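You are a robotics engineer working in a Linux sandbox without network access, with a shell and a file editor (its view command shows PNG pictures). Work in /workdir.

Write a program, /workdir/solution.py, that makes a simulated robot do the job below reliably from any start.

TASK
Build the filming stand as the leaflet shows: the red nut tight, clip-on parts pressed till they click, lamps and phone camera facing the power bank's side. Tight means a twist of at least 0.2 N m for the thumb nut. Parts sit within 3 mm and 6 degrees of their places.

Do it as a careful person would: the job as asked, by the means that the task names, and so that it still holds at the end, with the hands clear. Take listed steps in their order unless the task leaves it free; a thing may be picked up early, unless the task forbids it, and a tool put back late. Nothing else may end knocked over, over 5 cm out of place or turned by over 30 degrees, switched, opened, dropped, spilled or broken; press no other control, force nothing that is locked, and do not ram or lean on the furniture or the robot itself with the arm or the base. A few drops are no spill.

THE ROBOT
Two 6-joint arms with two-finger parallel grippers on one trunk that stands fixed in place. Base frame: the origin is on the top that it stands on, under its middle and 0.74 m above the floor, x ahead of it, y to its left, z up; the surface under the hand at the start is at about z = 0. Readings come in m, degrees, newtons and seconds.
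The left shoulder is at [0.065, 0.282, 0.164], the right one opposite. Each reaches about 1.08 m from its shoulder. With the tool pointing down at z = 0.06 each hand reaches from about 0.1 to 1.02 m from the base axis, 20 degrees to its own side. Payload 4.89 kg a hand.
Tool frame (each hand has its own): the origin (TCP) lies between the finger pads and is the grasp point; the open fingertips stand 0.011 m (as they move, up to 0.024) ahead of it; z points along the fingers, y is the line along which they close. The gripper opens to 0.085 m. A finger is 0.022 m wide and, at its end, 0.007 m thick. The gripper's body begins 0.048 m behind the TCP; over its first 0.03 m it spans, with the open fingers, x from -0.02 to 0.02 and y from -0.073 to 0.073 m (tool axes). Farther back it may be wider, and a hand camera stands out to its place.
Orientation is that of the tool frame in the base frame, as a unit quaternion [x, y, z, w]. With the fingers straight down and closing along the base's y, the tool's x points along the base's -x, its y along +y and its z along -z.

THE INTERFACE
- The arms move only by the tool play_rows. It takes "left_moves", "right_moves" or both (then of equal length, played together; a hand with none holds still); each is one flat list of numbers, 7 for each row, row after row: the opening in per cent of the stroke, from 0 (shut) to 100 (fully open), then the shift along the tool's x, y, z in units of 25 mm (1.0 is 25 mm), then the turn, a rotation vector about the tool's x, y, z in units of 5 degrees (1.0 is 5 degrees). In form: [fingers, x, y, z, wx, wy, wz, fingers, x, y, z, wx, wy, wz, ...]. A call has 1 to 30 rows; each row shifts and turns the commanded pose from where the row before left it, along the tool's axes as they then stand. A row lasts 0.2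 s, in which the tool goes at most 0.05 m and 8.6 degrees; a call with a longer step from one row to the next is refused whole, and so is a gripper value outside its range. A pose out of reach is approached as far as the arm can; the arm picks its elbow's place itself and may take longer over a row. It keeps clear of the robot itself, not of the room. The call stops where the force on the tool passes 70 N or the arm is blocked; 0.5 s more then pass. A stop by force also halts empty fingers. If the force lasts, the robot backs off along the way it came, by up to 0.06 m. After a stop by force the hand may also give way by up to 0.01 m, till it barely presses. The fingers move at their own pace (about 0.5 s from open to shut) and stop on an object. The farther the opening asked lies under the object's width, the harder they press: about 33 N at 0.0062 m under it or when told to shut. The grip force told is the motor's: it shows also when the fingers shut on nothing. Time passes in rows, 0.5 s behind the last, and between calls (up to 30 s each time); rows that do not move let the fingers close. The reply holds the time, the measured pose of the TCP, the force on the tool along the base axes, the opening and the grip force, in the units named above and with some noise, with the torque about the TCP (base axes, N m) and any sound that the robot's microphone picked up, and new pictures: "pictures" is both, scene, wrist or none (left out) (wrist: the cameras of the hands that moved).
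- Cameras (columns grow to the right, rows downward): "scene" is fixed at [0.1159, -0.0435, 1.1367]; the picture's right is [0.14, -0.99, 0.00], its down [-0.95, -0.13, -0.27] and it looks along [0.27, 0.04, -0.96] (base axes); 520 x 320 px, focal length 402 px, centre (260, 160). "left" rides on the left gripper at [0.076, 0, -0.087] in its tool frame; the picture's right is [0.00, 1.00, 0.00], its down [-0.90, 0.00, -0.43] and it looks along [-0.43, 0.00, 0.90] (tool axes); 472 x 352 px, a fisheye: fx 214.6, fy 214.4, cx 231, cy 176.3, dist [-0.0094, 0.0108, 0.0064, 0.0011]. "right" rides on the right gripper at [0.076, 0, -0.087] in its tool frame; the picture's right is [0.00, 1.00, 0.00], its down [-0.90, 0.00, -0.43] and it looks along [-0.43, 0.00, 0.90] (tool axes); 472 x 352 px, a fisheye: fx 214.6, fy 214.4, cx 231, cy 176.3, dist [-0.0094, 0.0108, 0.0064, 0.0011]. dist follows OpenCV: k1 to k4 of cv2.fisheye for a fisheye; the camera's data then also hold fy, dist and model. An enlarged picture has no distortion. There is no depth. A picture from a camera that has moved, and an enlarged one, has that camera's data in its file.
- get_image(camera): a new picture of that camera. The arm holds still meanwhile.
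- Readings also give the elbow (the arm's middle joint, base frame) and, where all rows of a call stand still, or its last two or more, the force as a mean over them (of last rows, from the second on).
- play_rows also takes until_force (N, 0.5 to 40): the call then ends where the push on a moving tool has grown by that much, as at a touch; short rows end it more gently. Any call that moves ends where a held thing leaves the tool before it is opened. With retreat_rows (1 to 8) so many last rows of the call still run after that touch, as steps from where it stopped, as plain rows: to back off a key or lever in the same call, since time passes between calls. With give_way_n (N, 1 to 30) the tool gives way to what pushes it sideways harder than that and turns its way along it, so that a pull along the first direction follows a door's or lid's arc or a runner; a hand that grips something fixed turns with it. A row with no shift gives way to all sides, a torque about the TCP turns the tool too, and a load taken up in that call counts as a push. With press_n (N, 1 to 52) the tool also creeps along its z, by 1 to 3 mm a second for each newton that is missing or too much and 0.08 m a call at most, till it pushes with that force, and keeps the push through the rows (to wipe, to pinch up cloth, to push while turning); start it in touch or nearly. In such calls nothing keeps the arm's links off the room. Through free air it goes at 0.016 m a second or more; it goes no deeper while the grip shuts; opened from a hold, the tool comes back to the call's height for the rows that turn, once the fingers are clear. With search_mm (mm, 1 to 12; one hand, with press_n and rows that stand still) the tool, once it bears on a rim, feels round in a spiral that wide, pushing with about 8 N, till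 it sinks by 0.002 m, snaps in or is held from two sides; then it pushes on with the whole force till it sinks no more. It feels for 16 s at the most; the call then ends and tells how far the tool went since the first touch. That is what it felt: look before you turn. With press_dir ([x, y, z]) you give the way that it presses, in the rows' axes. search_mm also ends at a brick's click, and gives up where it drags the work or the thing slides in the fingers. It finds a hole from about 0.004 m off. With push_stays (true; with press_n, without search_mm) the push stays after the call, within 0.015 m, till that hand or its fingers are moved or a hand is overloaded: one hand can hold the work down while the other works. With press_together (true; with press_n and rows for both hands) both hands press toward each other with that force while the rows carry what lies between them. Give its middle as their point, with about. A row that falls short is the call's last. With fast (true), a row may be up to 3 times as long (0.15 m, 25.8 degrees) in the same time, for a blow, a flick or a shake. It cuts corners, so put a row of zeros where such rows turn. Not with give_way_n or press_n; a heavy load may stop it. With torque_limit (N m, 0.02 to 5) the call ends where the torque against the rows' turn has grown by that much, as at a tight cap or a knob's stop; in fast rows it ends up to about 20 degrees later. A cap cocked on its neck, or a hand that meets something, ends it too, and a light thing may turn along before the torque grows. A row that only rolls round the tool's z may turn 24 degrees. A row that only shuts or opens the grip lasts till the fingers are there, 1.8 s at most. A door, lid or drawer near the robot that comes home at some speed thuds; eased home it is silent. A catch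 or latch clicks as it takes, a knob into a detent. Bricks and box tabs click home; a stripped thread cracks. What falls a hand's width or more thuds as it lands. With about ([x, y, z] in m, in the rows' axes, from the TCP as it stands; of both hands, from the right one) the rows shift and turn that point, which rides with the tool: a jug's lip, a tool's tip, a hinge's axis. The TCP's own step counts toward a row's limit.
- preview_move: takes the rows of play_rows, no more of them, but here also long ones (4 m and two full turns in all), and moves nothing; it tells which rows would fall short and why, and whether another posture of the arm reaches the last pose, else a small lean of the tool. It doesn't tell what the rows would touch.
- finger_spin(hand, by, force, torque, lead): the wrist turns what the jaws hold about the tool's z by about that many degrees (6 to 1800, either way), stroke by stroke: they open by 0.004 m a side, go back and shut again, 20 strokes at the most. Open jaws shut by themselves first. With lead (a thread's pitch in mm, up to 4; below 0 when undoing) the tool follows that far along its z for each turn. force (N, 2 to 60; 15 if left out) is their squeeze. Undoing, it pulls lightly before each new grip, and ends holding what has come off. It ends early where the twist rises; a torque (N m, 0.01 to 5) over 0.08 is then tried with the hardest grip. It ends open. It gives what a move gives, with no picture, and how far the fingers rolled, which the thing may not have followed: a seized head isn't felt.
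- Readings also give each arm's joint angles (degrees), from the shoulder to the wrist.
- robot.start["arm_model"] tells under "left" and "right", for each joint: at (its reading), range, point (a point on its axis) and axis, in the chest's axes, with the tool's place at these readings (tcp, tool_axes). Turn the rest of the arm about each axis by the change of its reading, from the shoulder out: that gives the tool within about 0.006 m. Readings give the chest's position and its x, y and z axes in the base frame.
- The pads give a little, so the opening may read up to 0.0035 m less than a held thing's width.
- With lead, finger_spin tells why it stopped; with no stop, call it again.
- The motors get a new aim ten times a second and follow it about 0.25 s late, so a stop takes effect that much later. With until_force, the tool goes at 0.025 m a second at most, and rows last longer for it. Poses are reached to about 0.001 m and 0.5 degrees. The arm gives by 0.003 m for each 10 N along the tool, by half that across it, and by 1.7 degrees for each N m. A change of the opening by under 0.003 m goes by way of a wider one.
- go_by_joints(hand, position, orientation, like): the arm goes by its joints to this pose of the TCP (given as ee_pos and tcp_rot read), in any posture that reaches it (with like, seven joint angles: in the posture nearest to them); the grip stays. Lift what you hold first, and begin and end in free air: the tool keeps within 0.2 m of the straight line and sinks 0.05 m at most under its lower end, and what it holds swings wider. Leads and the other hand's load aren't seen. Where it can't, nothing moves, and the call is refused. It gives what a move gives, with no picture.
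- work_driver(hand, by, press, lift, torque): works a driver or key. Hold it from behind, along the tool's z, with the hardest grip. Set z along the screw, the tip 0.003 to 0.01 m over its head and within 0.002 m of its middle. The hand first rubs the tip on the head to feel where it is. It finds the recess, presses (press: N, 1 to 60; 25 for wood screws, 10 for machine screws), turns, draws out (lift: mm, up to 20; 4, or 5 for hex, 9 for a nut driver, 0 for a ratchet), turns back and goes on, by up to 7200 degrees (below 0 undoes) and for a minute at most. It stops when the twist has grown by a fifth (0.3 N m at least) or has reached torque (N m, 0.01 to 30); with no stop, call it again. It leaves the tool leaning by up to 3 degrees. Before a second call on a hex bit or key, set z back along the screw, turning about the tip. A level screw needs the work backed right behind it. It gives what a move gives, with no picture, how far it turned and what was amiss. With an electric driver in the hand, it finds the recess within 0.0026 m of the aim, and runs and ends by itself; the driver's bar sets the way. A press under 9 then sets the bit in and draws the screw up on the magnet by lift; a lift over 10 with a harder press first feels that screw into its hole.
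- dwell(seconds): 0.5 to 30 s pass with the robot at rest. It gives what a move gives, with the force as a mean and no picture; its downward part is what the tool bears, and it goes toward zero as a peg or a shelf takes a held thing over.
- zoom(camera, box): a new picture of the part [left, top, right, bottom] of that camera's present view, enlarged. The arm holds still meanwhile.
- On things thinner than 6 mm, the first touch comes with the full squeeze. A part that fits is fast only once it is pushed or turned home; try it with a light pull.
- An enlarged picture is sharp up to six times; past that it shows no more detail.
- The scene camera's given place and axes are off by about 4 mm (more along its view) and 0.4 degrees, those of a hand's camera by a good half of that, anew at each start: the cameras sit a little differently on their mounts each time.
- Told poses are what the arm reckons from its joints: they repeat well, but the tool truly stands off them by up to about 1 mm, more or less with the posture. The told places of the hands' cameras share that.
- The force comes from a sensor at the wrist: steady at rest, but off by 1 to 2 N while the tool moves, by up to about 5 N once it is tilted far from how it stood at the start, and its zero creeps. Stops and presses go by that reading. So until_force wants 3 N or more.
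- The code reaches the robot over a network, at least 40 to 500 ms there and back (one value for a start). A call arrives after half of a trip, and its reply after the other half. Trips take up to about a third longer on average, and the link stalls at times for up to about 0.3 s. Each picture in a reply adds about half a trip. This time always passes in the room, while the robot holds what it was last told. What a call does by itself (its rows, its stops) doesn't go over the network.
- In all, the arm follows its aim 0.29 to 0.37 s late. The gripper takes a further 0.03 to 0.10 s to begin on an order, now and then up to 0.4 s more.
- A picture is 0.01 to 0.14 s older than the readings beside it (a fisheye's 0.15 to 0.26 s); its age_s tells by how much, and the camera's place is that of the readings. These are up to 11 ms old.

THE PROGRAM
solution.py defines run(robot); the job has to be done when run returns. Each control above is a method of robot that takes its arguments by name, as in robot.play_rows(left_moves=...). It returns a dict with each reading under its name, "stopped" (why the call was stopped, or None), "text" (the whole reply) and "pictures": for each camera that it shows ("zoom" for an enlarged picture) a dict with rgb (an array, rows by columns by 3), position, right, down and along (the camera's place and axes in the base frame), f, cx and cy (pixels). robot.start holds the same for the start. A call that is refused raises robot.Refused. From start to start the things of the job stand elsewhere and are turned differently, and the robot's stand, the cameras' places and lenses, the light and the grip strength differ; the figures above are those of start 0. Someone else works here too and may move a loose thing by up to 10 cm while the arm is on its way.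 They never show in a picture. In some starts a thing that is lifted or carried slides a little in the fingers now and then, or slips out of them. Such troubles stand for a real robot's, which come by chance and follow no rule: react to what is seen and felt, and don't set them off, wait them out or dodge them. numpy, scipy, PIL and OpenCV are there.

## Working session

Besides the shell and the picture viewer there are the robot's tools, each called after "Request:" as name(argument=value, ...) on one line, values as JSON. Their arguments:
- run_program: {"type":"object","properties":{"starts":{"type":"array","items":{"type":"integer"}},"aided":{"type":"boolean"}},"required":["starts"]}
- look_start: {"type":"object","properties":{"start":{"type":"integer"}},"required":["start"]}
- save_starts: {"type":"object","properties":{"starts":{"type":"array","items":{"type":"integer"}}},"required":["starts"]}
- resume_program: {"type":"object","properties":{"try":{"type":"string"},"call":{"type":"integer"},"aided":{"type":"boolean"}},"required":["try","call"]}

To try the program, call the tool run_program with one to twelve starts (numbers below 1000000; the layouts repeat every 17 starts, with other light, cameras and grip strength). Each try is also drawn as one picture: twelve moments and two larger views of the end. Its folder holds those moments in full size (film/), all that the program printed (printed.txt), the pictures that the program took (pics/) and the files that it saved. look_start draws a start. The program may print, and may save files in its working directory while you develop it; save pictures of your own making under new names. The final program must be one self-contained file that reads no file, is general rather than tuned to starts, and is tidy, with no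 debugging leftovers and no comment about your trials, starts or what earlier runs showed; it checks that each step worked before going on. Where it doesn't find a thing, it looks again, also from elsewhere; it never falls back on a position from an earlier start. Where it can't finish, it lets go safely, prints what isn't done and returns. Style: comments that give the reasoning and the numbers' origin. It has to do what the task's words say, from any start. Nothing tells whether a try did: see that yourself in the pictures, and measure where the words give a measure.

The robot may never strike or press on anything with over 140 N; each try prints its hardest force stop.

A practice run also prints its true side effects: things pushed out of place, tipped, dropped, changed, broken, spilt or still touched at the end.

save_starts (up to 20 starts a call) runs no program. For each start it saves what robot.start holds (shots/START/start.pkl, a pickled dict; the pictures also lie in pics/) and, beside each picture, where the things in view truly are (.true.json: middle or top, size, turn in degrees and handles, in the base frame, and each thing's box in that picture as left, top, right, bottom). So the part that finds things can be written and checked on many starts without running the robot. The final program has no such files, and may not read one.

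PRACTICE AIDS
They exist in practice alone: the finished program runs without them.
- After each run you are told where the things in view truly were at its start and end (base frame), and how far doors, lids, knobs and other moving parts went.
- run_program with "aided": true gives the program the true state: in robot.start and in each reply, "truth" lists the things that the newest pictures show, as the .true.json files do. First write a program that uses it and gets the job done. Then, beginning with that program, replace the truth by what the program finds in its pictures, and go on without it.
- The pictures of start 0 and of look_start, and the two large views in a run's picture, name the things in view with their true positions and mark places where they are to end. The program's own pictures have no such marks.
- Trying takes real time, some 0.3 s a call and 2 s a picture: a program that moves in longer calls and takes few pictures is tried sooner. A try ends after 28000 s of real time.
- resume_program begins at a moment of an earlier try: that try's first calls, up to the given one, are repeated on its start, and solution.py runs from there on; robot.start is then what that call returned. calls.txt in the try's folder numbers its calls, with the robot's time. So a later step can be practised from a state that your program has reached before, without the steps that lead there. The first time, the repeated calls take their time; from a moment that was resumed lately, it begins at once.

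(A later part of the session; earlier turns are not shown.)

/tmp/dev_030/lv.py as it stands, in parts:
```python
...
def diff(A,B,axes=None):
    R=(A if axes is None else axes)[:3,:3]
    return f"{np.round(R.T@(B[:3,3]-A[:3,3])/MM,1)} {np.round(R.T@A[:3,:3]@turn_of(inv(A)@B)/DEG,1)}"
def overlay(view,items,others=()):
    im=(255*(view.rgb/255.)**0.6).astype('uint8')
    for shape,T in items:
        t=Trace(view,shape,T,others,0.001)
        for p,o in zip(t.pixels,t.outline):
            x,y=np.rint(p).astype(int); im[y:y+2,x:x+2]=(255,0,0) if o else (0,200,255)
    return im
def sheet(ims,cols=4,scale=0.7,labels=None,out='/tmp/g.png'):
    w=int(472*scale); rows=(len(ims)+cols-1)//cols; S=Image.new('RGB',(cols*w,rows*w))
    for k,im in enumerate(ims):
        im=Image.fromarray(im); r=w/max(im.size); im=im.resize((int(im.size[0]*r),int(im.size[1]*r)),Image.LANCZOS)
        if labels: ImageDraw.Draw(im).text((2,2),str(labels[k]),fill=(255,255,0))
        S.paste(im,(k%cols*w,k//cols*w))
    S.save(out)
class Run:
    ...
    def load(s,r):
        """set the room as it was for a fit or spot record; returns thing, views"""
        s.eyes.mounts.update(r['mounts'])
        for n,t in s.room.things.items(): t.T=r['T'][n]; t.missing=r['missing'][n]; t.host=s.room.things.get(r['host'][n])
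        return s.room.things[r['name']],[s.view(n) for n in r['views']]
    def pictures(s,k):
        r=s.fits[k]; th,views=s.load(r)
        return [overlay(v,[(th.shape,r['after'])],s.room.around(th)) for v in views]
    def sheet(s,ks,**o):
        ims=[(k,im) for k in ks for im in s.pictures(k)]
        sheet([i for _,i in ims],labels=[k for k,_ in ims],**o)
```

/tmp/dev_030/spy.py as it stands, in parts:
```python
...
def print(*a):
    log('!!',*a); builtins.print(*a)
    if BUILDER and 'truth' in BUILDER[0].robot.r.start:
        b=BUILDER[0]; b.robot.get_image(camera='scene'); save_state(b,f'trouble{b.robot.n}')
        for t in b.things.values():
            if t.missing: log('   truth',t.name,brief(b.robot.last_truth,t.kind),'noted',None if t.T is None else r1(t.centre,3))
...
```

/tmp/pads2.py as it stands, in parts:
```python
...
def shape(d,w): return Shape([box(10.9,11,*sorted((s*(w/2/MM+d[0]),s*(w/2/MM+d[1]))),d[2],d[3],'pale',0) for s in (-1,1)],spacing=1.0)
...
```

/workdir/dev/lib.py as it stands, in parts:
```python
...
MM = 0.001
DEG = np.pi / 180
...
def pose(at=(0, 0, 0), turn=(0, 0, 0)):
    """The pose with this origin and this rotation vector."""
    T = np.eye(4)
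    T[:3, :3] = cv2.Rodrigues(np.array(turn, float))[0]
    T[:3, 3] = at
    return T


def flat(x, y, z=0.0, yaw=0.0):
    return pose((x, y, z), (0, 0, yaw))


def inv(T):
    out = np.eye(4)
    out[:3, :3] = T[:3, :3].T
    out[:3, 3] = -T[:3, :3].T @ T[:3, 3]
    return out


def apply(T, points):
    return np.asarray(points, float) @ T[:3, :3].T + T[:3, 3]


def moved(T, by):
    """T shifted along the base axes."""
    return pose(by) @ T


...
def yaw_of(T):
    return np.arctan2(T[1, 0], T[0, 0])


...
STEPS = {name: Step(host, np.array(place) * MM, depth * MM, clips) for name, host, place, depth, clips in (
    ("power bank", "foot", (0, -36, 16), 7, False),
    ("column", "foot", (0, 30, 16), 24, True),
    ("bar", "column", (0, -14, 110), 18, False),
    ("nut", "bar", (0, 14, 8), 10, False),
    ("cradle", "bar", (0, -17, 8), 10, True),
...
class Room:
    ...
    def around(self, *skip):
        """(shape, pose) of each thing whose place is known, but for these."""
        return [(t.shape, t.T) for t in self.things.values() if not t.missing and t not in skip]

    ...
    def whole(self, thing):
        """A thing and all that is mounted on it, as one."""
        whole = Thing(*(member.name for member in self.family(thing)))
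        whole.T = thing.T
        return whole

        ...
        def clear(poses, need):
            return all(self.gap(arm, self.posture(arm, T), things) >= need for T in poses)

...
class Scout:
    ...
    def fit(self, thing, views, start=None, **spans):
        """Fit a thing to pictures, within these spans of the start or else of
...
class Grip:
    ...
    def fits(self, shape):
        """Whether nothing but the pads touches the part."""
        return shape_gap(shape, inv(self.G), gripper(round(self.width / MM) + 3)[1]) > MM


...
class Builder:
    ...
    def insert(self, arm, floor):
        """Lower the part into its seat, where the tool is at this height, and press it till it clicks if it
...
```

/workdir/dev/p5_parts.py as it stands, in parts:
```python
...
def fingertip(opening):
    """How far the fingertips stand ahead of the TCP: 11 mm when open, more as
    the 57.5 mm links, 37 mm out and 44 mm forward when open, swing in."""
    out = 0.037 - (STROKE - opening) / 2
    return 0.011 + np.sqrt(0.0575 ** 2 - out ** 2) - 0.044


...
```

```bash
cd /workdir; export OMP_NUM_THREADS=1 OPENBLAS_NUM_THREADS=1; sed -n '/^def fingertip/,/^class\|^# ---/p' dev/p4_kin.py dev/p5_parts.py dev/p2_shape.py | head -60; cat > /tmp/a.py <<'E'
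import sys,time; sys.path.insert(0,'/workdir/dev')
from lv import *
for run,a,b in (('031_start103',800,1195),('031_start102',930,1003),('031_start108',750,779),('031_start106',1600,1776)):
    R=Run(run); M=[m for m in R.of('move') if a<=m['n']<=b]; print(run)
    for i,m in enumerate(M):
        if i and m['rows'] and m['rows'][0]==0 and M[i-1]['rows'][0]>20 and M[i-1]['hand']==m['hand'] and m['pos'][2]<0.05:
            for q in M[i-1:i+2]:
                T=pose(q['pos'],Rotation.from_quat(q['rot']).as_rotvec()); w=q['w']
                low=lambda w: min(apply(T,[(sx*.011,sy*(w/2+d),fingertip(w)) for sx in(1,-1) for sy in (1,-1) for d in (0,.007)])[:,2])/MM
                print('  ',q['n'],'z %.1f'%(q['pos'][2]/MM),'xz %.2f yz %.2f'%(T[2,0],T[2,1]),'w %.1f'%(w/MM),'low %.1f (at 46: %.1f)'%(low(w),low(.046)),np.round(q['F'],1),(q['stopped'] or '')[:20])
E
timeout 200 python3 /tmp/a.py | head -c 7000
```

```text
def fingertip(opening):
    """How far the fingertips stand ahead of the TCP: 11 mm when open, more as
    the 57.5 mm links, 37 mm out and 44 mm forward when open, swing in."""
    out = 0.037 - (STROKE - opening) / 2
    return 0.011 + np.sqrt(0.0575 ** 2 - out ** 2) - 0.044


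@functools.cache
def gripper(width):
    """The gripper at an opening in whole mm (tool frame, from pictures by the
    other hand): its shape, and points on it to test for collisions."""
    y, tip = width / 2, fingertip(width * MM) / MM
    finger = [(11, y, y + 7.5, tip - 37.5, tip), (8, y + 7.5, y + 13.5, tip - 38, tip - 6),
              (15, y + 1, y + 22, tip - 52, tip - 37.5), (12, y + 18, y + 33, tip - 60, tip - 42),
              (12, (y + 18 + 52) / 2, (y + 33 + 69) / 2, -72, tip - 56), (12, 42, 69, -92, -64),
              (20, (y + 7) / 2, max(y + 10, 21), -66, tip - 50)]
    fingers = [box(-x, x, *sorted((way * a, way * b)), z0, z1, "dark")
               for x, a, b, z0, z1 in finger for way in (-1, 1)]
    body = [box(-20, 20, -24, 24, -66, -48, "dark"), box(-20, 20, -42, 42, -97, -66, "dark"),
            disc(0, 0, 38, -165, -95, "dark"), box(-56, -30, -15, 15, -123, -82, "dark")]
    camera = [box(38, 70, -5, 5, -126, -100, "dark"), box(62, 100, -15, 15, -118, -82, "dark")]
    points = np.vstack([Shape(fingers[:4]).skin(0.005), Shape(fingers[4:] + body + camera).skin(0.014)])
    return Shape(fingers + body), points


def kind_of(name):
    return "lamp" if name.endswith("lamp") else name


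@functools.cache
def assembly(base, *names):
    """The shape of a thing with these parts mounted on it, in the leaflet's order."""
    if not names:
        return SHAPES[kind_of(base)]
    places, solids = {base: np.zeros(3)}, []
    for name in names:
        places[name] = places[STEPS[name].host] + STEPS[name].place
    for name, place in places.items():
        solids += [dict(s, lo=s["lo"] + place, hi=s["hi"] + place) for s in SHAPES[kind_of(name)].solids]
    return Shape(solids, spacing=2.0)


class Thing:
031_start103
   818 z 22.7 xz -0.00 yz -0.00 w 58.4 low 3.2 (at 46: 0.8) [ 0.3 -0.8 -0.4] 
   819 z 26.3 xz -0.00 yz -0.01 w 0.0 low 2.0 (at 46: 4.3) [-0.6  1.   8.3] 
   820 z 26.3 xz -0.00 yz -0.01 w 0.0 low 2.0 (at 46: 4.3) [-0.4  1.2 10.4] 
   860 z 22.5 xz 0.00 yz 0.00 w 58.0 low 2.9 (at 46: 0.6) [ 0.3 -0.2 -0.2] 
   861 z 26.3 xz -0.00 yz 0.00 w 0.0 low 2.0 (at 46: 4.4) [-0.9 -1.2 10.5] 
   862 z 26.3 xz -0.00 yz 0.00 w 0.0 low 2.0 (at 46: 4.4) [-0.8 -1.4 12.9] 
   901 z 23.1 xz 0.00 yz 0.01 w 58.0 low 3.4 (at 46: 1.1) [ 0.2 -0.1 -0.3] 
   902 z 26.4 xz -0.00 yz 0.00 w 0.0 low 2.1 (at 46: 4.5) [-1.2 -0.2 10.2] 
   903 z 26.4 xz -0.00 yz 0.00 w 0.0 low 2.1 (at 46: 4.5) [-1.2 -0.4 11.5] 
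   943 z 23.2 xz -0.00 yz 0.00 w 58.0 low 3.7 (at 46: 1.4) [ 0.5 -0.2 -0.6] 
   944 z 26.6 xz -0.01 yz 0.00 w 0.0 low 2.3 (at 46: 4.7) [0.2 0.2 8.8] 
   945 z 26.6 xz -0.01 yz 0.00 w 0.0 low 2.3 (at 46: 4.7) [ 1.1  0.2 10.6] 
   984 z 22.9 xz 0.01 yz -0.00 w 58.0 low 3.3 (at 46: 1.0) [ 0.5 -0.4 -0.3] 
   985 z 26.4 xz -0.00 yz 0.00 w 0.0 low 2.2 (at 46: 4.6) [0.5 0.6 7.9] 
   986 z 26.4 xz -0.00 yz 0.00 w 0.0 low 2.2 (at 46: 4.6) [1.3 0.7 9.4] 
   1025 z 22.5 xz -0.01 yz 0.00 w 57.6 low 2.8 (at 46: 0.6) [ 0.6 -0.1 -0.5] 
   1026 z 26.7 xz -0.01 yz 0.00 w 0.0 low 2.4 (at 46: 4.7) [-0.8 -0.6 10.5] 
   1027 z 26.7 xz -0.01 yz 0.00 w 0.0 low 2.4 (at 46: 4.7) [-0.3 -1.2 10.6] 
   1066 z 22.6 xz -0.00 yz -0.01 w 58.0 low 2.9 (at 46: 0.6) [ 0.3  0.1 -0.9] 
   1067 z 26.7 xz -0.00 yz -0.01 w 0.0 low 2.4 (at 46: 4.7) [-0.7  1.   9.7] 
   1068 z 26.7 xz -0.00 yz -0.01 w 0.0 low 2.4 (at 46: 4.7) [-0.2  0.9 10.3] 
   1107 z 22.6 xz -0.00 yz -0.00 w 58.0 low 3.0 (at 46: 0.8) [ 0.4 -0.3 -0.8] 
   1108 z 26.6 xz -0.00 yz 0.00 w 0.0 low 2.3 (at 46: 4.8) [-0.3  0.9  9.6] 
   1109 z 26.6 xz -0.00 yz 0.00 w 0.0 low 2.3 (at 46: 4.8) [-0.   0.8 11.4] 
   1148 z 22.8 xz -0.00 yz 0.00 w 58.0 low 3.1 (at 46: 0.9) [ 0.4 -0.1 -0.9] 
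   1149 z 26.5 xz -0.00 yz 0.00 w 0.0 low 2.2 (at 46: 4.7) [-0.9  0.2  9.5] 
   1150 z 26.5 xz -0.00 yz 0.00 w 0.0 low 2.2 (at 46: 4.7) [-0.5  0.2 10.4] 
   1189 z 22.9 xz -0.00 yz -0.00 w 57.6 low 3.2 (at 46: 1.0) [ 1.  -0.4 -0.7] 
   1190 z 26.6 xz -0.01 yz -0.00 w 0.8 low 2.2 (at 46: 4.7) [-0.4  0.7 11.4] 
   1191 z 26.6 xz -0.01 yz -0.00 w 0.8 low 2.2 (at 46: 4.7) [ 0.1  0.2 11.6] 
031_start102
   957 z 22.4 xz -0.01 yz -0.01 w 58.1 low 2.7 (at 46: 0.4) [1.1 1.2 0. ] 
   958 z 26.3 xz -0.01 yz -0.00 w 0.0 low 2.0 (at 46: 4.4) [1.5 0.8 6.6] 
   959 z 26.3 xz -0.01 yz -0.00 w 0.0 low 2.0 (at 46: 4.4) [2.1 0.7 7.4] 
   999 z 24.8 xz -0.50 yz 0.00 w 58.1 low 2.4 (at 46: 0.4) [1.5 1.6 0.6] 
   1000 z 24.9 xz -0.50 yz 0.00 w 46.0 low 0.5 (at 46: 0.5) [1.3 1.7 2.8] 
   1001 z 24.9 xz -0.50 yz 0.00 w 46.0 low 0.5 (at 46: 0.5) [1.3 1.6 3.6] 
031_start108
   776 z 25.1 xz 0.50 yz -0.00 w 58.5 low 2.8 (at 46: 0.7) [-0.5  0.4 -0.8] 
   777 z 25.3 xz 0.50 yz -0.00 w 46.0 low 0.9 (at 46: 0.9) [-0.5  0.2 -0.7] 
   778 z 25.3 xz 0.50 yz -0.00 w 46.0 low 0.9 (at 46: 0.9) [-0.6  0.1 -0.8] 
031_start106
   1620 z 27.0 xz -0.03 yz 0.20 w 72.4 low 2.6 (at 46: -0.7) [ 0.5 -0.5 -0.4] 
   1621 z 35.9 xz -0.04 yz 0.20 w 0.0 low 10.3 (at 46: 8.1) [ 1.9 -2.3 13.4] 
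   1622 z 35.9 xz -0.04 yz 0.20 w 0.0 low 10.3 (at 46: 8.1) [ 2.5 -3.  16.1] 
   1697 z 29.1 xz -0.01 yz 0.21 w 72.4 low 4.6 (at 46: 1.4) [0.6 1.2 0.9] 
   1698 z 36.7 xz -0.01 yz 0.21 w 0.0 low 11.4 (at 46: 8.9) [ 1.7 -0.  17.1] stopped in row 1 (le
   1699 z 36.7 xz -0.01 yz 0.21 w 0.0 low 11.4 (at 46: 8.9) [1.  0.8 0.8] 
   1773 z 20.8 xz 0.26 yz -0.00 w 72.8 low 2.8 (at 46: -3.2) [1.  1.7 0.6] 
   1774 z 20.9 xz 0.26 yz -0.00 w 66.0 low 1.0 (at 46: -3.1) [0.9 1.8 0.6] 
   1775 z 20.9 xz 0.26 yz -0.00 w 66.0 low 1.0 (at 46: -3.1) [0.9 1.7 0.6] 
```

```bash
cd /workdir; export OMP_NUM_THREADS=1 OPENBLAS_NUM_THREADS=1; for d in runs/028_* runs/030_* runs/031_*; do grep -v ' preview ' $d/log.txt | grep -B1 -A1 "no longer where" | grep -v "^--\|^!!" | cut -c1-190 | sed "s|^|${d:5}|"; done | head -c 7000
```

```text
028_start89  look31 left lamp: [-2.2, 0.7, -0.0] [0.0, 0.0, -0.4] score 0.08 sup 0.07 seen 0.90 f1186
028_start89   truth left lamp [([0.145, -0.043, 0.033], 84.0, 'tilt', 0, [0.0, 0.066]), ([0.329, -0.308, 0.033], -14.0, 'tilt', 0, [0.0, 0.066])] noted [0.313, -0.226, 0.033]
031_start103  look52 blue filter: [0.2, 1.3, 0.0] [0.0, 0.0, 0.5] score 0.79 sup 0.03 seen 0.62 f1246
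031_start103   truth blue filter [([0.364, 0.382, 0.044], -86.0, 'tilt', 0, [0.01, 0.078])] noted [0.365, 0.38, 0.044]
031_start103  look69 phone: [-0.8, -1.1, 0.0] [0.0, 0.0, 0.4] score 0.86 sup 0.34 seen 0.67 f563
031_start103   truth blue filter [([0.28, 0.18, 0.002], -107.0, 'tilt', 90, [0.0, 0.003])] noted [0.279, 0.182, 0.003]
031_start105  look53 blue filter: [0.2, -0.7, 0.0] [0.0, 0.0, -0.5] score 0.95 sup 0.04 seen 0.61 f1248
031_start105   truth blue filter [([0.347, 0.341, 0.044], -91.0, 'tilt', 0, [0.01, 0.078])] noted [0.348, 0.343, 0.044]
031_start106  look10 bar: [3.0, 1.4, 2.7] [-2.2, 0.3, 0.1] score 0.60 sup 0.34 seen 0.78 f1232
031_start106   truth bar [([0.55, 0.123, 0.016], -89.0, 'tilt', 14, [0.0, 0.033])] noted [0.549, 0.125, 0.021]
031_start107  look55 blue filter: [-0.2, 0.7, 0.0] [0.0, 0.0, 0.3] score 0.94 sup 0.10 seen 0.68 f1232
031_start107   truth blue filter [([0.393, 0.374, 0.044], -89.0, 'tilt', 0, [0.01, 0.078])] noted [0.394, 0.371, 0.044]
031_start107  look81 phone: [-1.3, -1.9, 0.0] [0.0, 0.0, 0.2] score 0.81 sup 0.34 seen 0.67 f566
031_start107   truth phone [([0.453, 0.332, 0.043], -89.0, 'tilt', 0, [0.01, 0.076])] noted [0.455, 0.33, 0.043]
031_start108  look38 right lamp: [1.6, 0.9, 0.0] [0.0, 0.0, 1.6] score 0.09 sup 0.07 seen 1.00 f1181
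031_start108   truth right lamp [([0.228, -0.466, 0.033], 131.0, 'tilt', 0, [0.0, 0.066]), ([0.306, 0.037, 0.167], -85.0, 'tilt', 0, [0.134, 0.2])] noted [0.181, -0.379, 0.033]
```

```bash
cd /workdir; export OMP_NUM_THREADS=1 OPENBLAS_NUM_THREADS=1; cat > /tmp/a.py <<'E'
import sys; sys.path.insert(0,'/workdir/dev')
from lv import *
ims=[];lab=[]
for run,k in (('031_start103',52),('031_start105',53),('031_start107',55),('031_start103',69)):
    R=Run(run); r=R.fits[k]; th,views=R.load(r)
    ims+=[(255*(views[-1].rgb/255.)**0.6).astype('uint8'),R.pictures(k)[-1]]; lab+=[k,k]
sheet(ims,cols=4,scale=0.85,labels=lab)
E
timeout 200 python3 /tmp/a.py | head -c 2000; diff /tmp/dev_030/p3_view.py dev/p3_view.py; grep -h "look[0-9]* \(blue\|orange\) filter: " runs/030_*/log.txt | awk '{print $(NF-3), $(NF-5), $NF}' | tr '\n' ';' | head -c 1500
```

```text
104c104
<         tints.update(pale=1 - tints["ink"], bright=1 - tints["dark"], glass=1 - tints["purple"])
---
>         tints.update({name: 1 - tints[other] for name, other in LACKS.items()})
117a118,119
> # Greys look lighter or darker as they mirror the lights; each is told only by its lack of another tint.
> LACKS = {"pale": "ink", "bright": "dark", "glass": "purple", "label": "yellow"}
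0.90 0.91 f1248;0.92 0.81 f1217;0.92 0.94 f1246;0.94 0.96 f1232;0.89 0.98 f1248;0.91 0.98 f1248;0.90 0.97 f1232;0.88 0.96 f1232;0.94 0.98 f1232;0.89 0.98 f1230;0.80 0.74 f1232;0.91 0.91 f1248;0.91 0.91 f1234;0.91 0.94 f1250;0.93 0.93 f1232;0.59 0.90 f1232;0.85 0.86 f1217;0.94 0.98 f1232;0.86 0.98 f1248;0.95 0.97 f1217;0.59 0.90 f1230;0.95 0.95 f1232;0.93 0.93 f1232;0.95 0.82 f1219;0.61 0.65 f1248;0.97 0.98 f1219;0.89 0.91 f1248;0.88 0.91 f1217;0.86 0.86 f1248;0.92 0.82 f1217;0.87 0.88 f1232;0.97 0.92 f1217;0.74 0.96 f1230;0.96 0.95 f1217;
```

View /tmp/g.png

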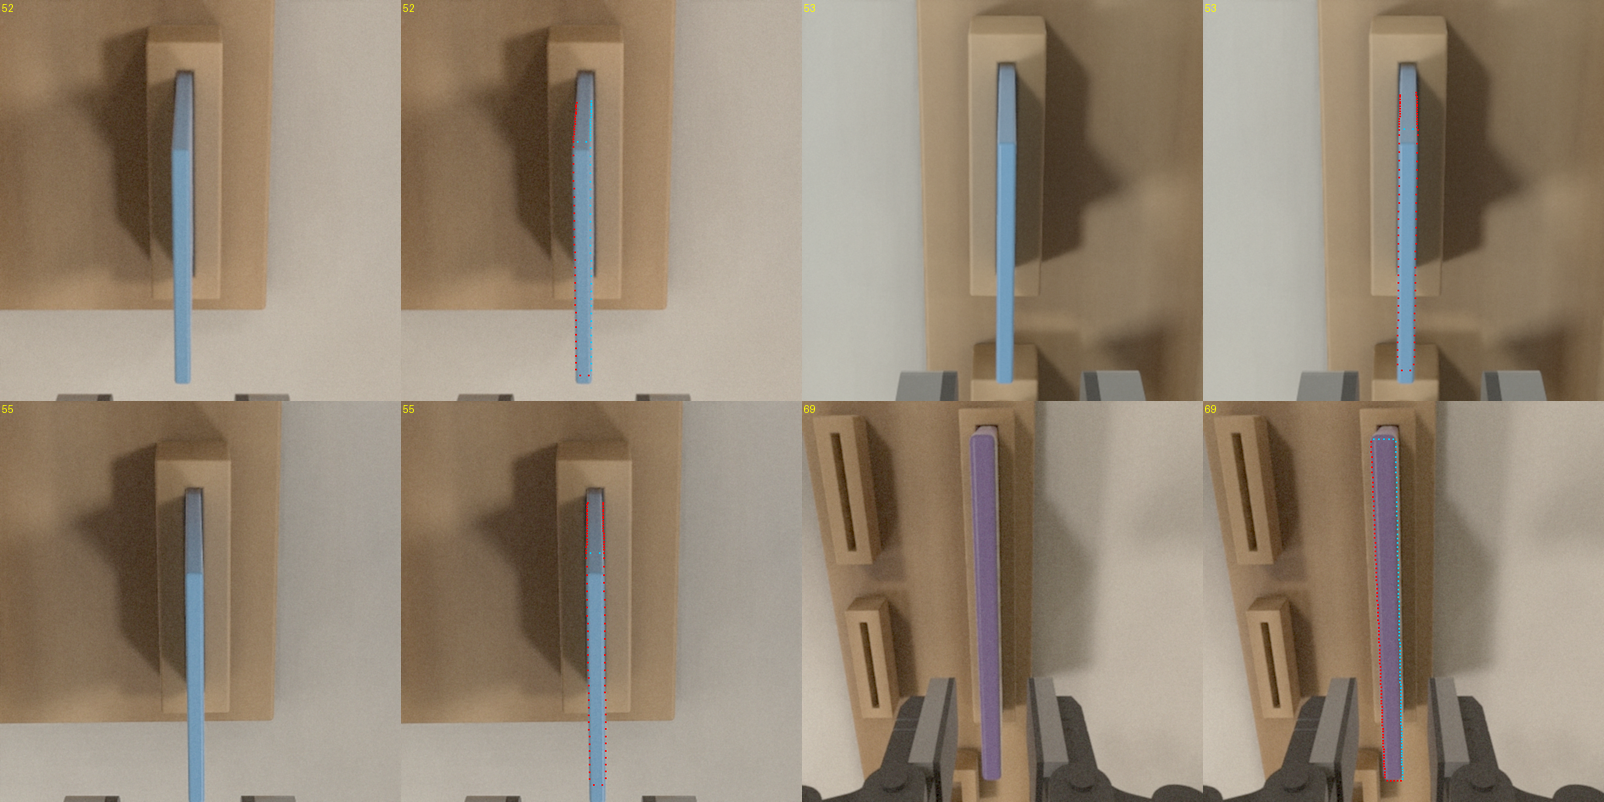

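```bash
cd /workdir; export OMP_NUM_THREADS=1 OPENBLAS_NUM_THREADS=1; sed -n '/^class Thing/,$p' dev/p5_parts.py; cat > /tmp/a.py <<'E'
import sys; sys.path.insert(0,'/workdir/dev')
from lv import *
for run,k in (('031_start103',52),('031_start105',53),('031_start107',55),('031_start103',69),('031_start107',81),('031_start106',10),('031_start108',38)):
    R=Run(run); r=R.fits[k]; th,views=R.load(r); out=[]
    for dx in (0,-4,-2,2,4):
        T=r['before']@pose((dx*MM,0,0))
        f=R.scout.fit(th,views,T,x=0.002 if dx else 0.006,y=0.006,rz=min(0.006/th.shape.reach,12*DEG),z=0.0005)
        out.append(f"{(inv(r['before'])@f.T)[0,3]/MM:.1f}:{f.score:.2f}/{f.support:.2f}")
    print(run,th.name,out)
E
timeout 250 python3 /tmp/a.py | head -c 2000
```

```text
class Thing:
    """Something on the table, if wanted as one with these parts on it. T is where it was last
    seen or put, missing whether it has to be looked for, host the thing that it is mounted on."""

    def __init__(self, name, *mounted):
        self.name, self.kind = name, kind_of(name)
        self.shape = assembly(name, *mounted)
        self.skin = self.shape.skin(0.006)
        self.T = self.host = None
        self.missing = True

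    @property
    def points(self):
        return apply(self.T, self.skin)

    @property
    def centre(self):
        return apply(self.T, self.shape.centre)


031_start103 blue filter ['0.2:0.79/0.03', '-3.9:0.75/0.19', '-1.9:0.78/0.12', '1.9:0.83/0.82', '3.7:0.77/0.11']
031_start105 blue filter ['0.2:0.95/0.04', '-3.9:0.94/0.03', '-1.9:0.94/0.03', '2.8:0.97/0.82', '3.2:0.97/0.79']
031_start107 blue filter ['-0.2:0.94/0.10', '-3.9:0.93/0.03', '-1.9:0.94/0.09', '2.0:0.95/0.17', '3.7:0.97/0.91']
031_start103 phone ['-0.8:0.86/0.34', '-4.1:0.82/0.46', '-1.7:0.85/0.62', '2.0:0.82/0.26', '4.2:0.81/0.18']
031_start107 phone ['-1.3:0.81/0.34', '-3.9:0.79/0.25', '-1.7:0.82/0.45', '2.6:0.76/0.33', '3.6:0.75/0.22']
031_start106 bar ['4.9:0.51/0.34', '-5.0:0.47/0.24', '-1.8:0.49/0.25', '2.3:0.52/0.38', '4.8:0.51/0.34']
031_start108 right lamp ['1.6:0.09/0.07', '-4.2:0.08/0.08', '-2.7:0.08/0.07', '1.9:0.09/0.07', '4.4:0.09/0.07']
```

```bash
cd /workdir; export OMP_NUM_THREADS=1 OPENBLAS_NUM_THREADS=1; cat > /tmp/a.py <<'E'
import sys; sys.path.insert(0,'/workdir/dev')
from lv import *
def flips(th,T): return [T@pose(th.shape.centre,np.pi*a)@pose(-th.shape.centre) for a in np.eye(3)]
res=collections.defaultdict(list)
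for run in sys.argv[1:]:
    R=Run(run)
    for r in R.fits:
        if r['name'] in STEPS and not r['host'][r['name']] and r['spans'].get('x')==0.006:
            th,views=R.load(r); f0=R.scout.fit(th,views,r['before'],**r['spans'])
            if f0.score<0.3: continue
            fs=[R.scout.fit(th,views,T,**r['spans']) for T in flips(th,f0.T)]
            fs=[f for f,T in zip(fs,flips(th,f0.T))]
            res[th.kind].append((round(max(f.score for f in fs)-f0.score,2),round(f0.score,2),run[-3:],r['k']))
    R.cache.clear()
for k,v in res.items(): print(k,len(v),sorted(v)[::-1][:4])
E
(timeout 550 python3 /tmp/a.py $(ls -d runs/031_*) > /tmp/o1.txt 2>&1 &  timeout 550 python3 /tmp/a.py $(ls -d runs/030_*) > /tmp/o2.txt 2>&1; wait); cat /tmp/o1.txt /tmp/o2.txt | head -c 4000
```

```text
power bank 9 [(0.03, 0.84, '105', 0), (0.01, 0.91, '103', 0), (0.0, 0.92, '108', 0), (-0.0, 0.91, '109', 0)]
column 12 [(0.01, 0.66, '105', 6), (0.01, 0.62, '109', 5), (0.0, 0.87, '109', 6), (0.0, 0.7, '107', 6)]
bar 11 [(0.1, 0.69, '106', 11), (0.05, 0.6, '106', 10), (-0.16, 0.87, '103', 12), (-0.19, 0.83, '105', 15)]
nut 9 [(0.0, 0.87, '105', 21), (-0.0, 0.86, '109', 17), (0.0, 0.86, '106', 17), (0.0, 0.86, '102', 26)]
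cradle 13 [(0.37, 0.58, '109', 22), (0.3, 0.64, '106', 23), (0.2, 0.72, '106', 26), (0.01, 0.92, '107', 24)]
microphone 9 [(0.01, 0.77, '108', 26), (0.01, 0.77, '105', 31), (0.01, 0.77, '102', 36), (0.01, 0.75, '108', 27)]
lamp 22 [(-0.2, 0.79, '109', 33), (-0.28, 0.84, '107', 44), (-0.31, 0.81, '107', 38), (-0.34, 0.82, '108', 39)]
windshield 12 [(0.0, 0.98, '109', 46), (-0.0, 0.98, '109', 45), (0.0, 0.96, '107', 49), (0.0, 0.96, '106', 47)]
blue filter 25 [(0.04, 0.79, '103', 52), (0.03, 0.95, '105', 53), (0.02, 0.87, '103', 57), (0.01, 0.93, '108', 51)]
orange filter 10 [(0.0, 0.97, '102', 69), (0.0, 0.96, '107', 61), (-0.0, 0.96, '105', 60), (0.0, 0.95, '109', 57)]
phone 16 [(0.02, 0.9, '106', 94), (0.01, 0.82, '106', 92), (0.01, 0.81, '107', 81), (-0.0, 0.92, '109', 62)]
power bank 12 [(0.02, 0.89, 't97', 0), (0.02, 0.89, 't95', 0), (0.01, 0.92, '101', 0), (0.01, 0.86, 't93', 0)]
column 8 [(-0.0, 0.76, 't97', 5), (-0.0, 0.75, 't94', 5), (-0.0, 0.71, 't96', 5), (-0.0, 0.71, '100', 5)]
bar 9 [(-0.03, 0.61, 't95', 10), (-0.17, 0.73, 't96', 10), (-0.2, 0.82, '100', 10), (-0.2, 0.7, 't97', 10)]
nut 12 [(0.0, 0.86, 't96', 16), (0.0, 0.86, 't95', 16), (-0.0, 0.85, 't98', 17), (0.0, 0.85, 't97', 22)]
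cradle 8 [(0.01, 0.9, 't98', 22), (0.01, 0.9, 't95', 21), (0.01, 0.88, 't93', 21), (0.0, 0.95, 't97', 27)]
microphone 9 [(0.01, 0.83, 't96', 26), (0.01, 0.78, 't97', 32), (0.01, 0.75, '101', 36), (0.01, 0.74, 't95', 26)]
lamp 16 [(-0.32, 0.8, '100', 36), (-0.33, 0.79, 't96', 31), (-0.34, 0.77, '101', 41), (-0.35, 0.83, 't97', 37)]
windshield 9 [(0.01, 0.93, 't96', 41), (0.01, 0.93, 't94', 41), (0.0, 0.96, 't97', 47), (0.0, 0.96, 't95', 45)]
blue filter 10 [(0.0, 0.98, 't95', 52), (0.0, 0.98, 't95', 51), (0.0, 0.98, 't93', 47), (0.0, 0.98, '101', 62)]
orange filter 8 [(0.28, 0.65, 't96', 52), (0.01, 0.9, 't95', 57), (-0.0, 0.96, 't98', 53), (-0.0, 0.96, '101', 67)]
phone 8 [(-0.0, 0.95, 't98', 58), (0.0, 0.94, 't94', 57), (0.0, 0.94, '101', 72), (0.0, 0.89, 't97', 63)]
```

```bash
cd /workdir; export OMP_NUM_THREADS=1 OPENBLAS_NUM_THREADS=1; grep "look22\|look23" runs/031_start109/log.txt; cat > /tmp/a.py <<'E'
import sys; sys.path.insert(0,'/workdir/dev')
from lv import *
def flips(th,T): return [T]+[T@pose(th.shape.centre,np.pi*a)@pose(-th.shape.centre) for a in np.eye(3)]
ims=[]
for run,k in (('031_start109',22),('031_start106',11),('031_start106',10),('030_start96',52),('030_start95',10)):
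    R=Run(run); r=R.fits[k]; th,views=R.load(r); f0=R.scout.fit(th,views,r['before'],**r['spans'])
    fs=[R.scout.fit(th,views,T,**r['spans']) for T in flips(th,f0.T)]
    print(run,th.name,f'{f0.score:.2f}/{f0.support:.2f}',[f'{f.score:.2f}/{f.support:.2f}' for f in fs],diff(f0.T,fs[0].T))
    if len(ims)<4: ims+=[overlay(views[0],[(th.shape,f.T)],R.room.around(th)) for f in (f0,max(fs,key=lambda f:f.score))]
sheet(ims,cols=4,scale=0.85)
E
timeout 250 python3 /tmp/a.py | head -c 2000
```

```text
  look22 cradle: [-1.2, -5.1, 0.0] [0.0, 0.0, -0.1] score 0.58 sup 0.53 seen 0.80 f1013
  look23 cradle held: True [0.0, 0.0, 0.0] [-0.0, -0.0, -0.0] score 0.87 sup 0.93 seen 0.84 fit 2/10
031_start109 cradle 0.58/0.53 ['0.95/0.95', '0.74/0.63', '0.74/0.63', '0.95/0.95'] [-0.1  5.5  0. ] [0.  0.  0.1]
031_start106 bar 0.69/0.66 ['0.69/0.67', '0.78/0.07', '0.78/0.29', '0.48/0.12'] [-0.1  0.   0.1] [ 0.3  0.2 -0. ]
031_start106 bar 0.60/0.34 ['0.75/0.41', '0.51/0.20', '0.49/0.28', '0.66/0.17'] [ 3.2 -0.5  2.4] [-1.9 -0.7 -0.2]
030_start96 orange filter 0.65/0.61 ['0.93/0.89', '0.93/0.89', '0.93/0.89', '0.93/0.89'] [ 0.2 -2.9  0. ] [0.  0.  0.1]
030_start95 bar 0.61/0.57 ['0.83/0.72', '0.57/0.09', '0.58/0.35', '0.58/0.10'] [-1.6  0.5  3.2] [ 0.4  1.  -0.2]
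```

View /tmp/g.png

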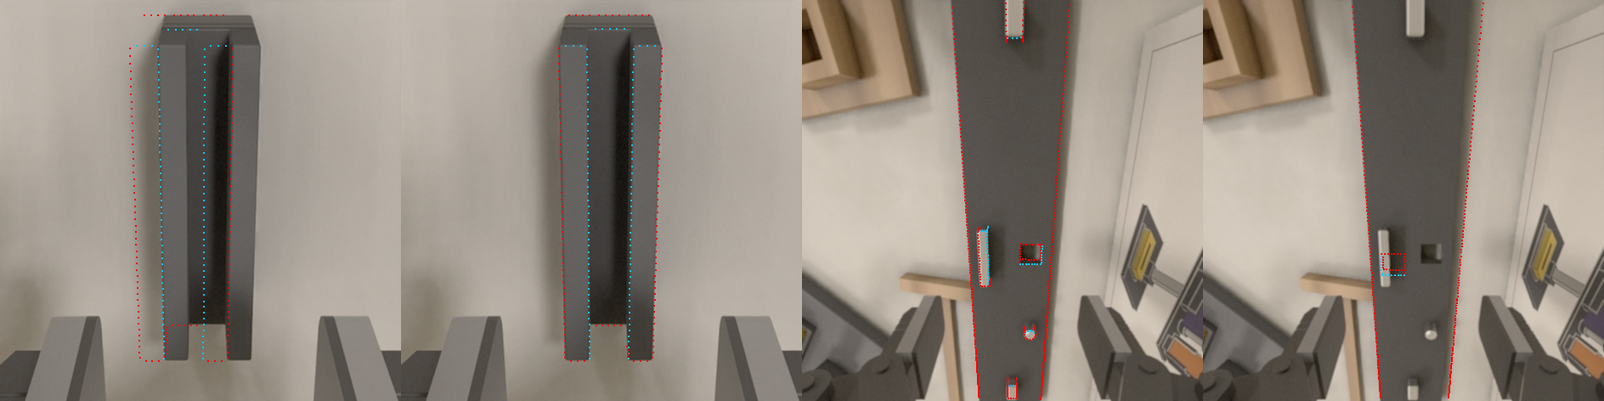

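```bash
cd /workdir; export OMP_NUM_THREADS=1 OPENBLAS_NUM_THREADS=1; cat > /tmp/a.py <<'E'
import sys; sys.path.insert(0,'/workdir/dev')
from lv import *
merit=lambda f:f.score+f.support
for run in sys.argv[1:]:
    R=Run(run); t=[]
    for r in R.fits:
        if r['spans'].get('x')==0.006:
            th,views=R.load(r); noted=th; th=R.room.whole(th); f0=R.scout.fit(th,views,r['before'],**r['spans'])
            if f0.score<0.3: continue
            near=dict(r['spans'],x=0.002,y=0.002); ax=flat(0,0,0,yaw_of(r['before']))
            fs=[R.scout.fit(th,views,f0.T,**r['spans'])]+[R.scout.fit(th,views,moved(r['before'],apply(ax,(x*MM,y*MM,0))),**near) for x,y in ((0,0),(2,0),(-2,0),(4,0),(-4,0),(0,3),(0,-3))]
            f=max(fs,key=merit); d=np.linalg.norm(f.T[:3,3]-f0.T[:3,3])
            if merit(f)>merit(f0) and d>0.8*MM:
                tr=[t for t in views[-1].truth if t['name'].split()[-1]==noted.kind.split()[-1]]
                e=lambda T: round(min([np.linalg.norm(np.array(t['centre'])-apply(T,noted.shape.centre)) for t in tr]+[1])/MM,1)
                print(run[-3:],r['k'],th.name,'loose' if not r['host'][r['name']] else 'mounted',f'{f0.score:.2f}/{f0.support:.2f} -> {f.score:.2f}/{f.support:.2f}',fs.index(f),diff(f0.T,f.T),'err',e(f0.T),e(f.T),flush=True)
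    R.cache.clear()
E
(timeout 500 python3 /tmp/a.py $(ls -d runs/031_*) > /tmp/o1.txt 2>&1 &  timeout 500 python3 /tmp/a.py $(ls -d runs/030_*) > /tmp/o2.txt 2>&1; wait); cat /tmp/o1.txt /tmp/o2.txt | head -c 8000
```

```text
102 9 column loose 0.68/0.64 -> 0.69/0.66 4 [-0.5  0.  -0.7] [-0.  -0.2  0. ] err 0.8 1.7
103 52 blue filter loose 0.79/0.03 -> 0.83/0.82 2 [ 1.7 -0.   0. ] [0.  0.  0.1] err 1.6 0.3
103 69 phone loose 0.86/0.34 -> 0.85/0.62 3 [-0.9  0.   0. ] [ 0.  0. -0.] err 1.0 0.6
105 53 blue filter loose 0.95/0.04 -> 0.98/0.89 0 [2.7 0.  0. ] [ 0.  0. -0.] err 2.1 0.7
106 3 foot loose 0.76/0.74 -> 0.76/0.75 1 [ 0.8 -0.   0.3] [ 0.  0. -0.] err 1.2 0.7
106 10 bar loose 0.60/0.34 -> 0.75/0.41 0 [ 3.2 -0.5  2.4] [-1.9 -0.7 -0.2] err 7.7 10.9
106 29 bar mounted 0.67/0.63 -> 0.69/0.62 2 [1.  1.1 1.5] [ 0.4 -0.2  0.2] err 3.0 3.1
106 51 bar mounted 0.66/0.67 -> 0.70/0.71 2 [ 0.8 -0.9 -0.1] [-0.1 -0.3  0.8] err 0.8 1.7
106 75 bar mounted 0.82/0.81 -> 0.82/0.82 1 [-0.1  0.9  0.2] [ 0.3  0.  -0.3] err 1.4 0.6
106 92 phone loose 0.82/0.77 -> 0.88/0.85 7 [ 0.  -0.4 -1.2] [ 0.   0.  -0.3] err 1.4 0.9
107 55 blue filter loose 0.94/0.10 -> 0.97/0.91 4 [ 3.9 -0.  -0. ] [ 0.  0. -0.] err 3.5 0.4
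107 59 bar mounted 0.77/0.74 -> 0.79/0.76 6 [-0.   1.1  0. ] [-0.5  0.   0.5] err 1.0 1.6
108 3 foot loose 0.75/0.52 -> 0.79/0.66 0 [0.8 0.  0.4] [0. 0. 0.] err 0.5 0.7
109 22 cradle loose 0.58/0.53 -> 0.95/0.95 3 [-0.1  5.5  0. ] [0.  0.  0.1] err 5.4 0.3
t94 3 foot loose 0.72/0.69 -> 0.72/0.70 2 [0.7 0.1 0.4] [0.  0.  0.1] err 0.6 0.3
t95 10 bar loose 0.61/0.57 -> 0.83/0.72 0 [-1.6  0.5  3.2] [ 0.4  1.  -0.2] err 3.4 0.7
t95 57 orange filter loose 0.90/0.59 -> 0.92/0.90 5 [-1.5  0.   0. ] [0. 0. 0.] err 1.5 0.3
t96 52 orange filter loose 0.65/0.61 -> 0.93/0.89 1 [ 0.1 -2.9  0. ] [0.  0.  0.1] err 2.9 0.2
t97 3 foot loose 0.81/0.60 -> 0.84/0.76 3 [-1.5 -0.   0.2] [ 0.  0. -0.] err 1.5 0.7
t98 56 bar mounted 0.77/0.67 -> 0.76/0.70 6 [ 0.1  1.4 -0.2] [-0.4 -0.  -0.7] err 0.4 1.4
```

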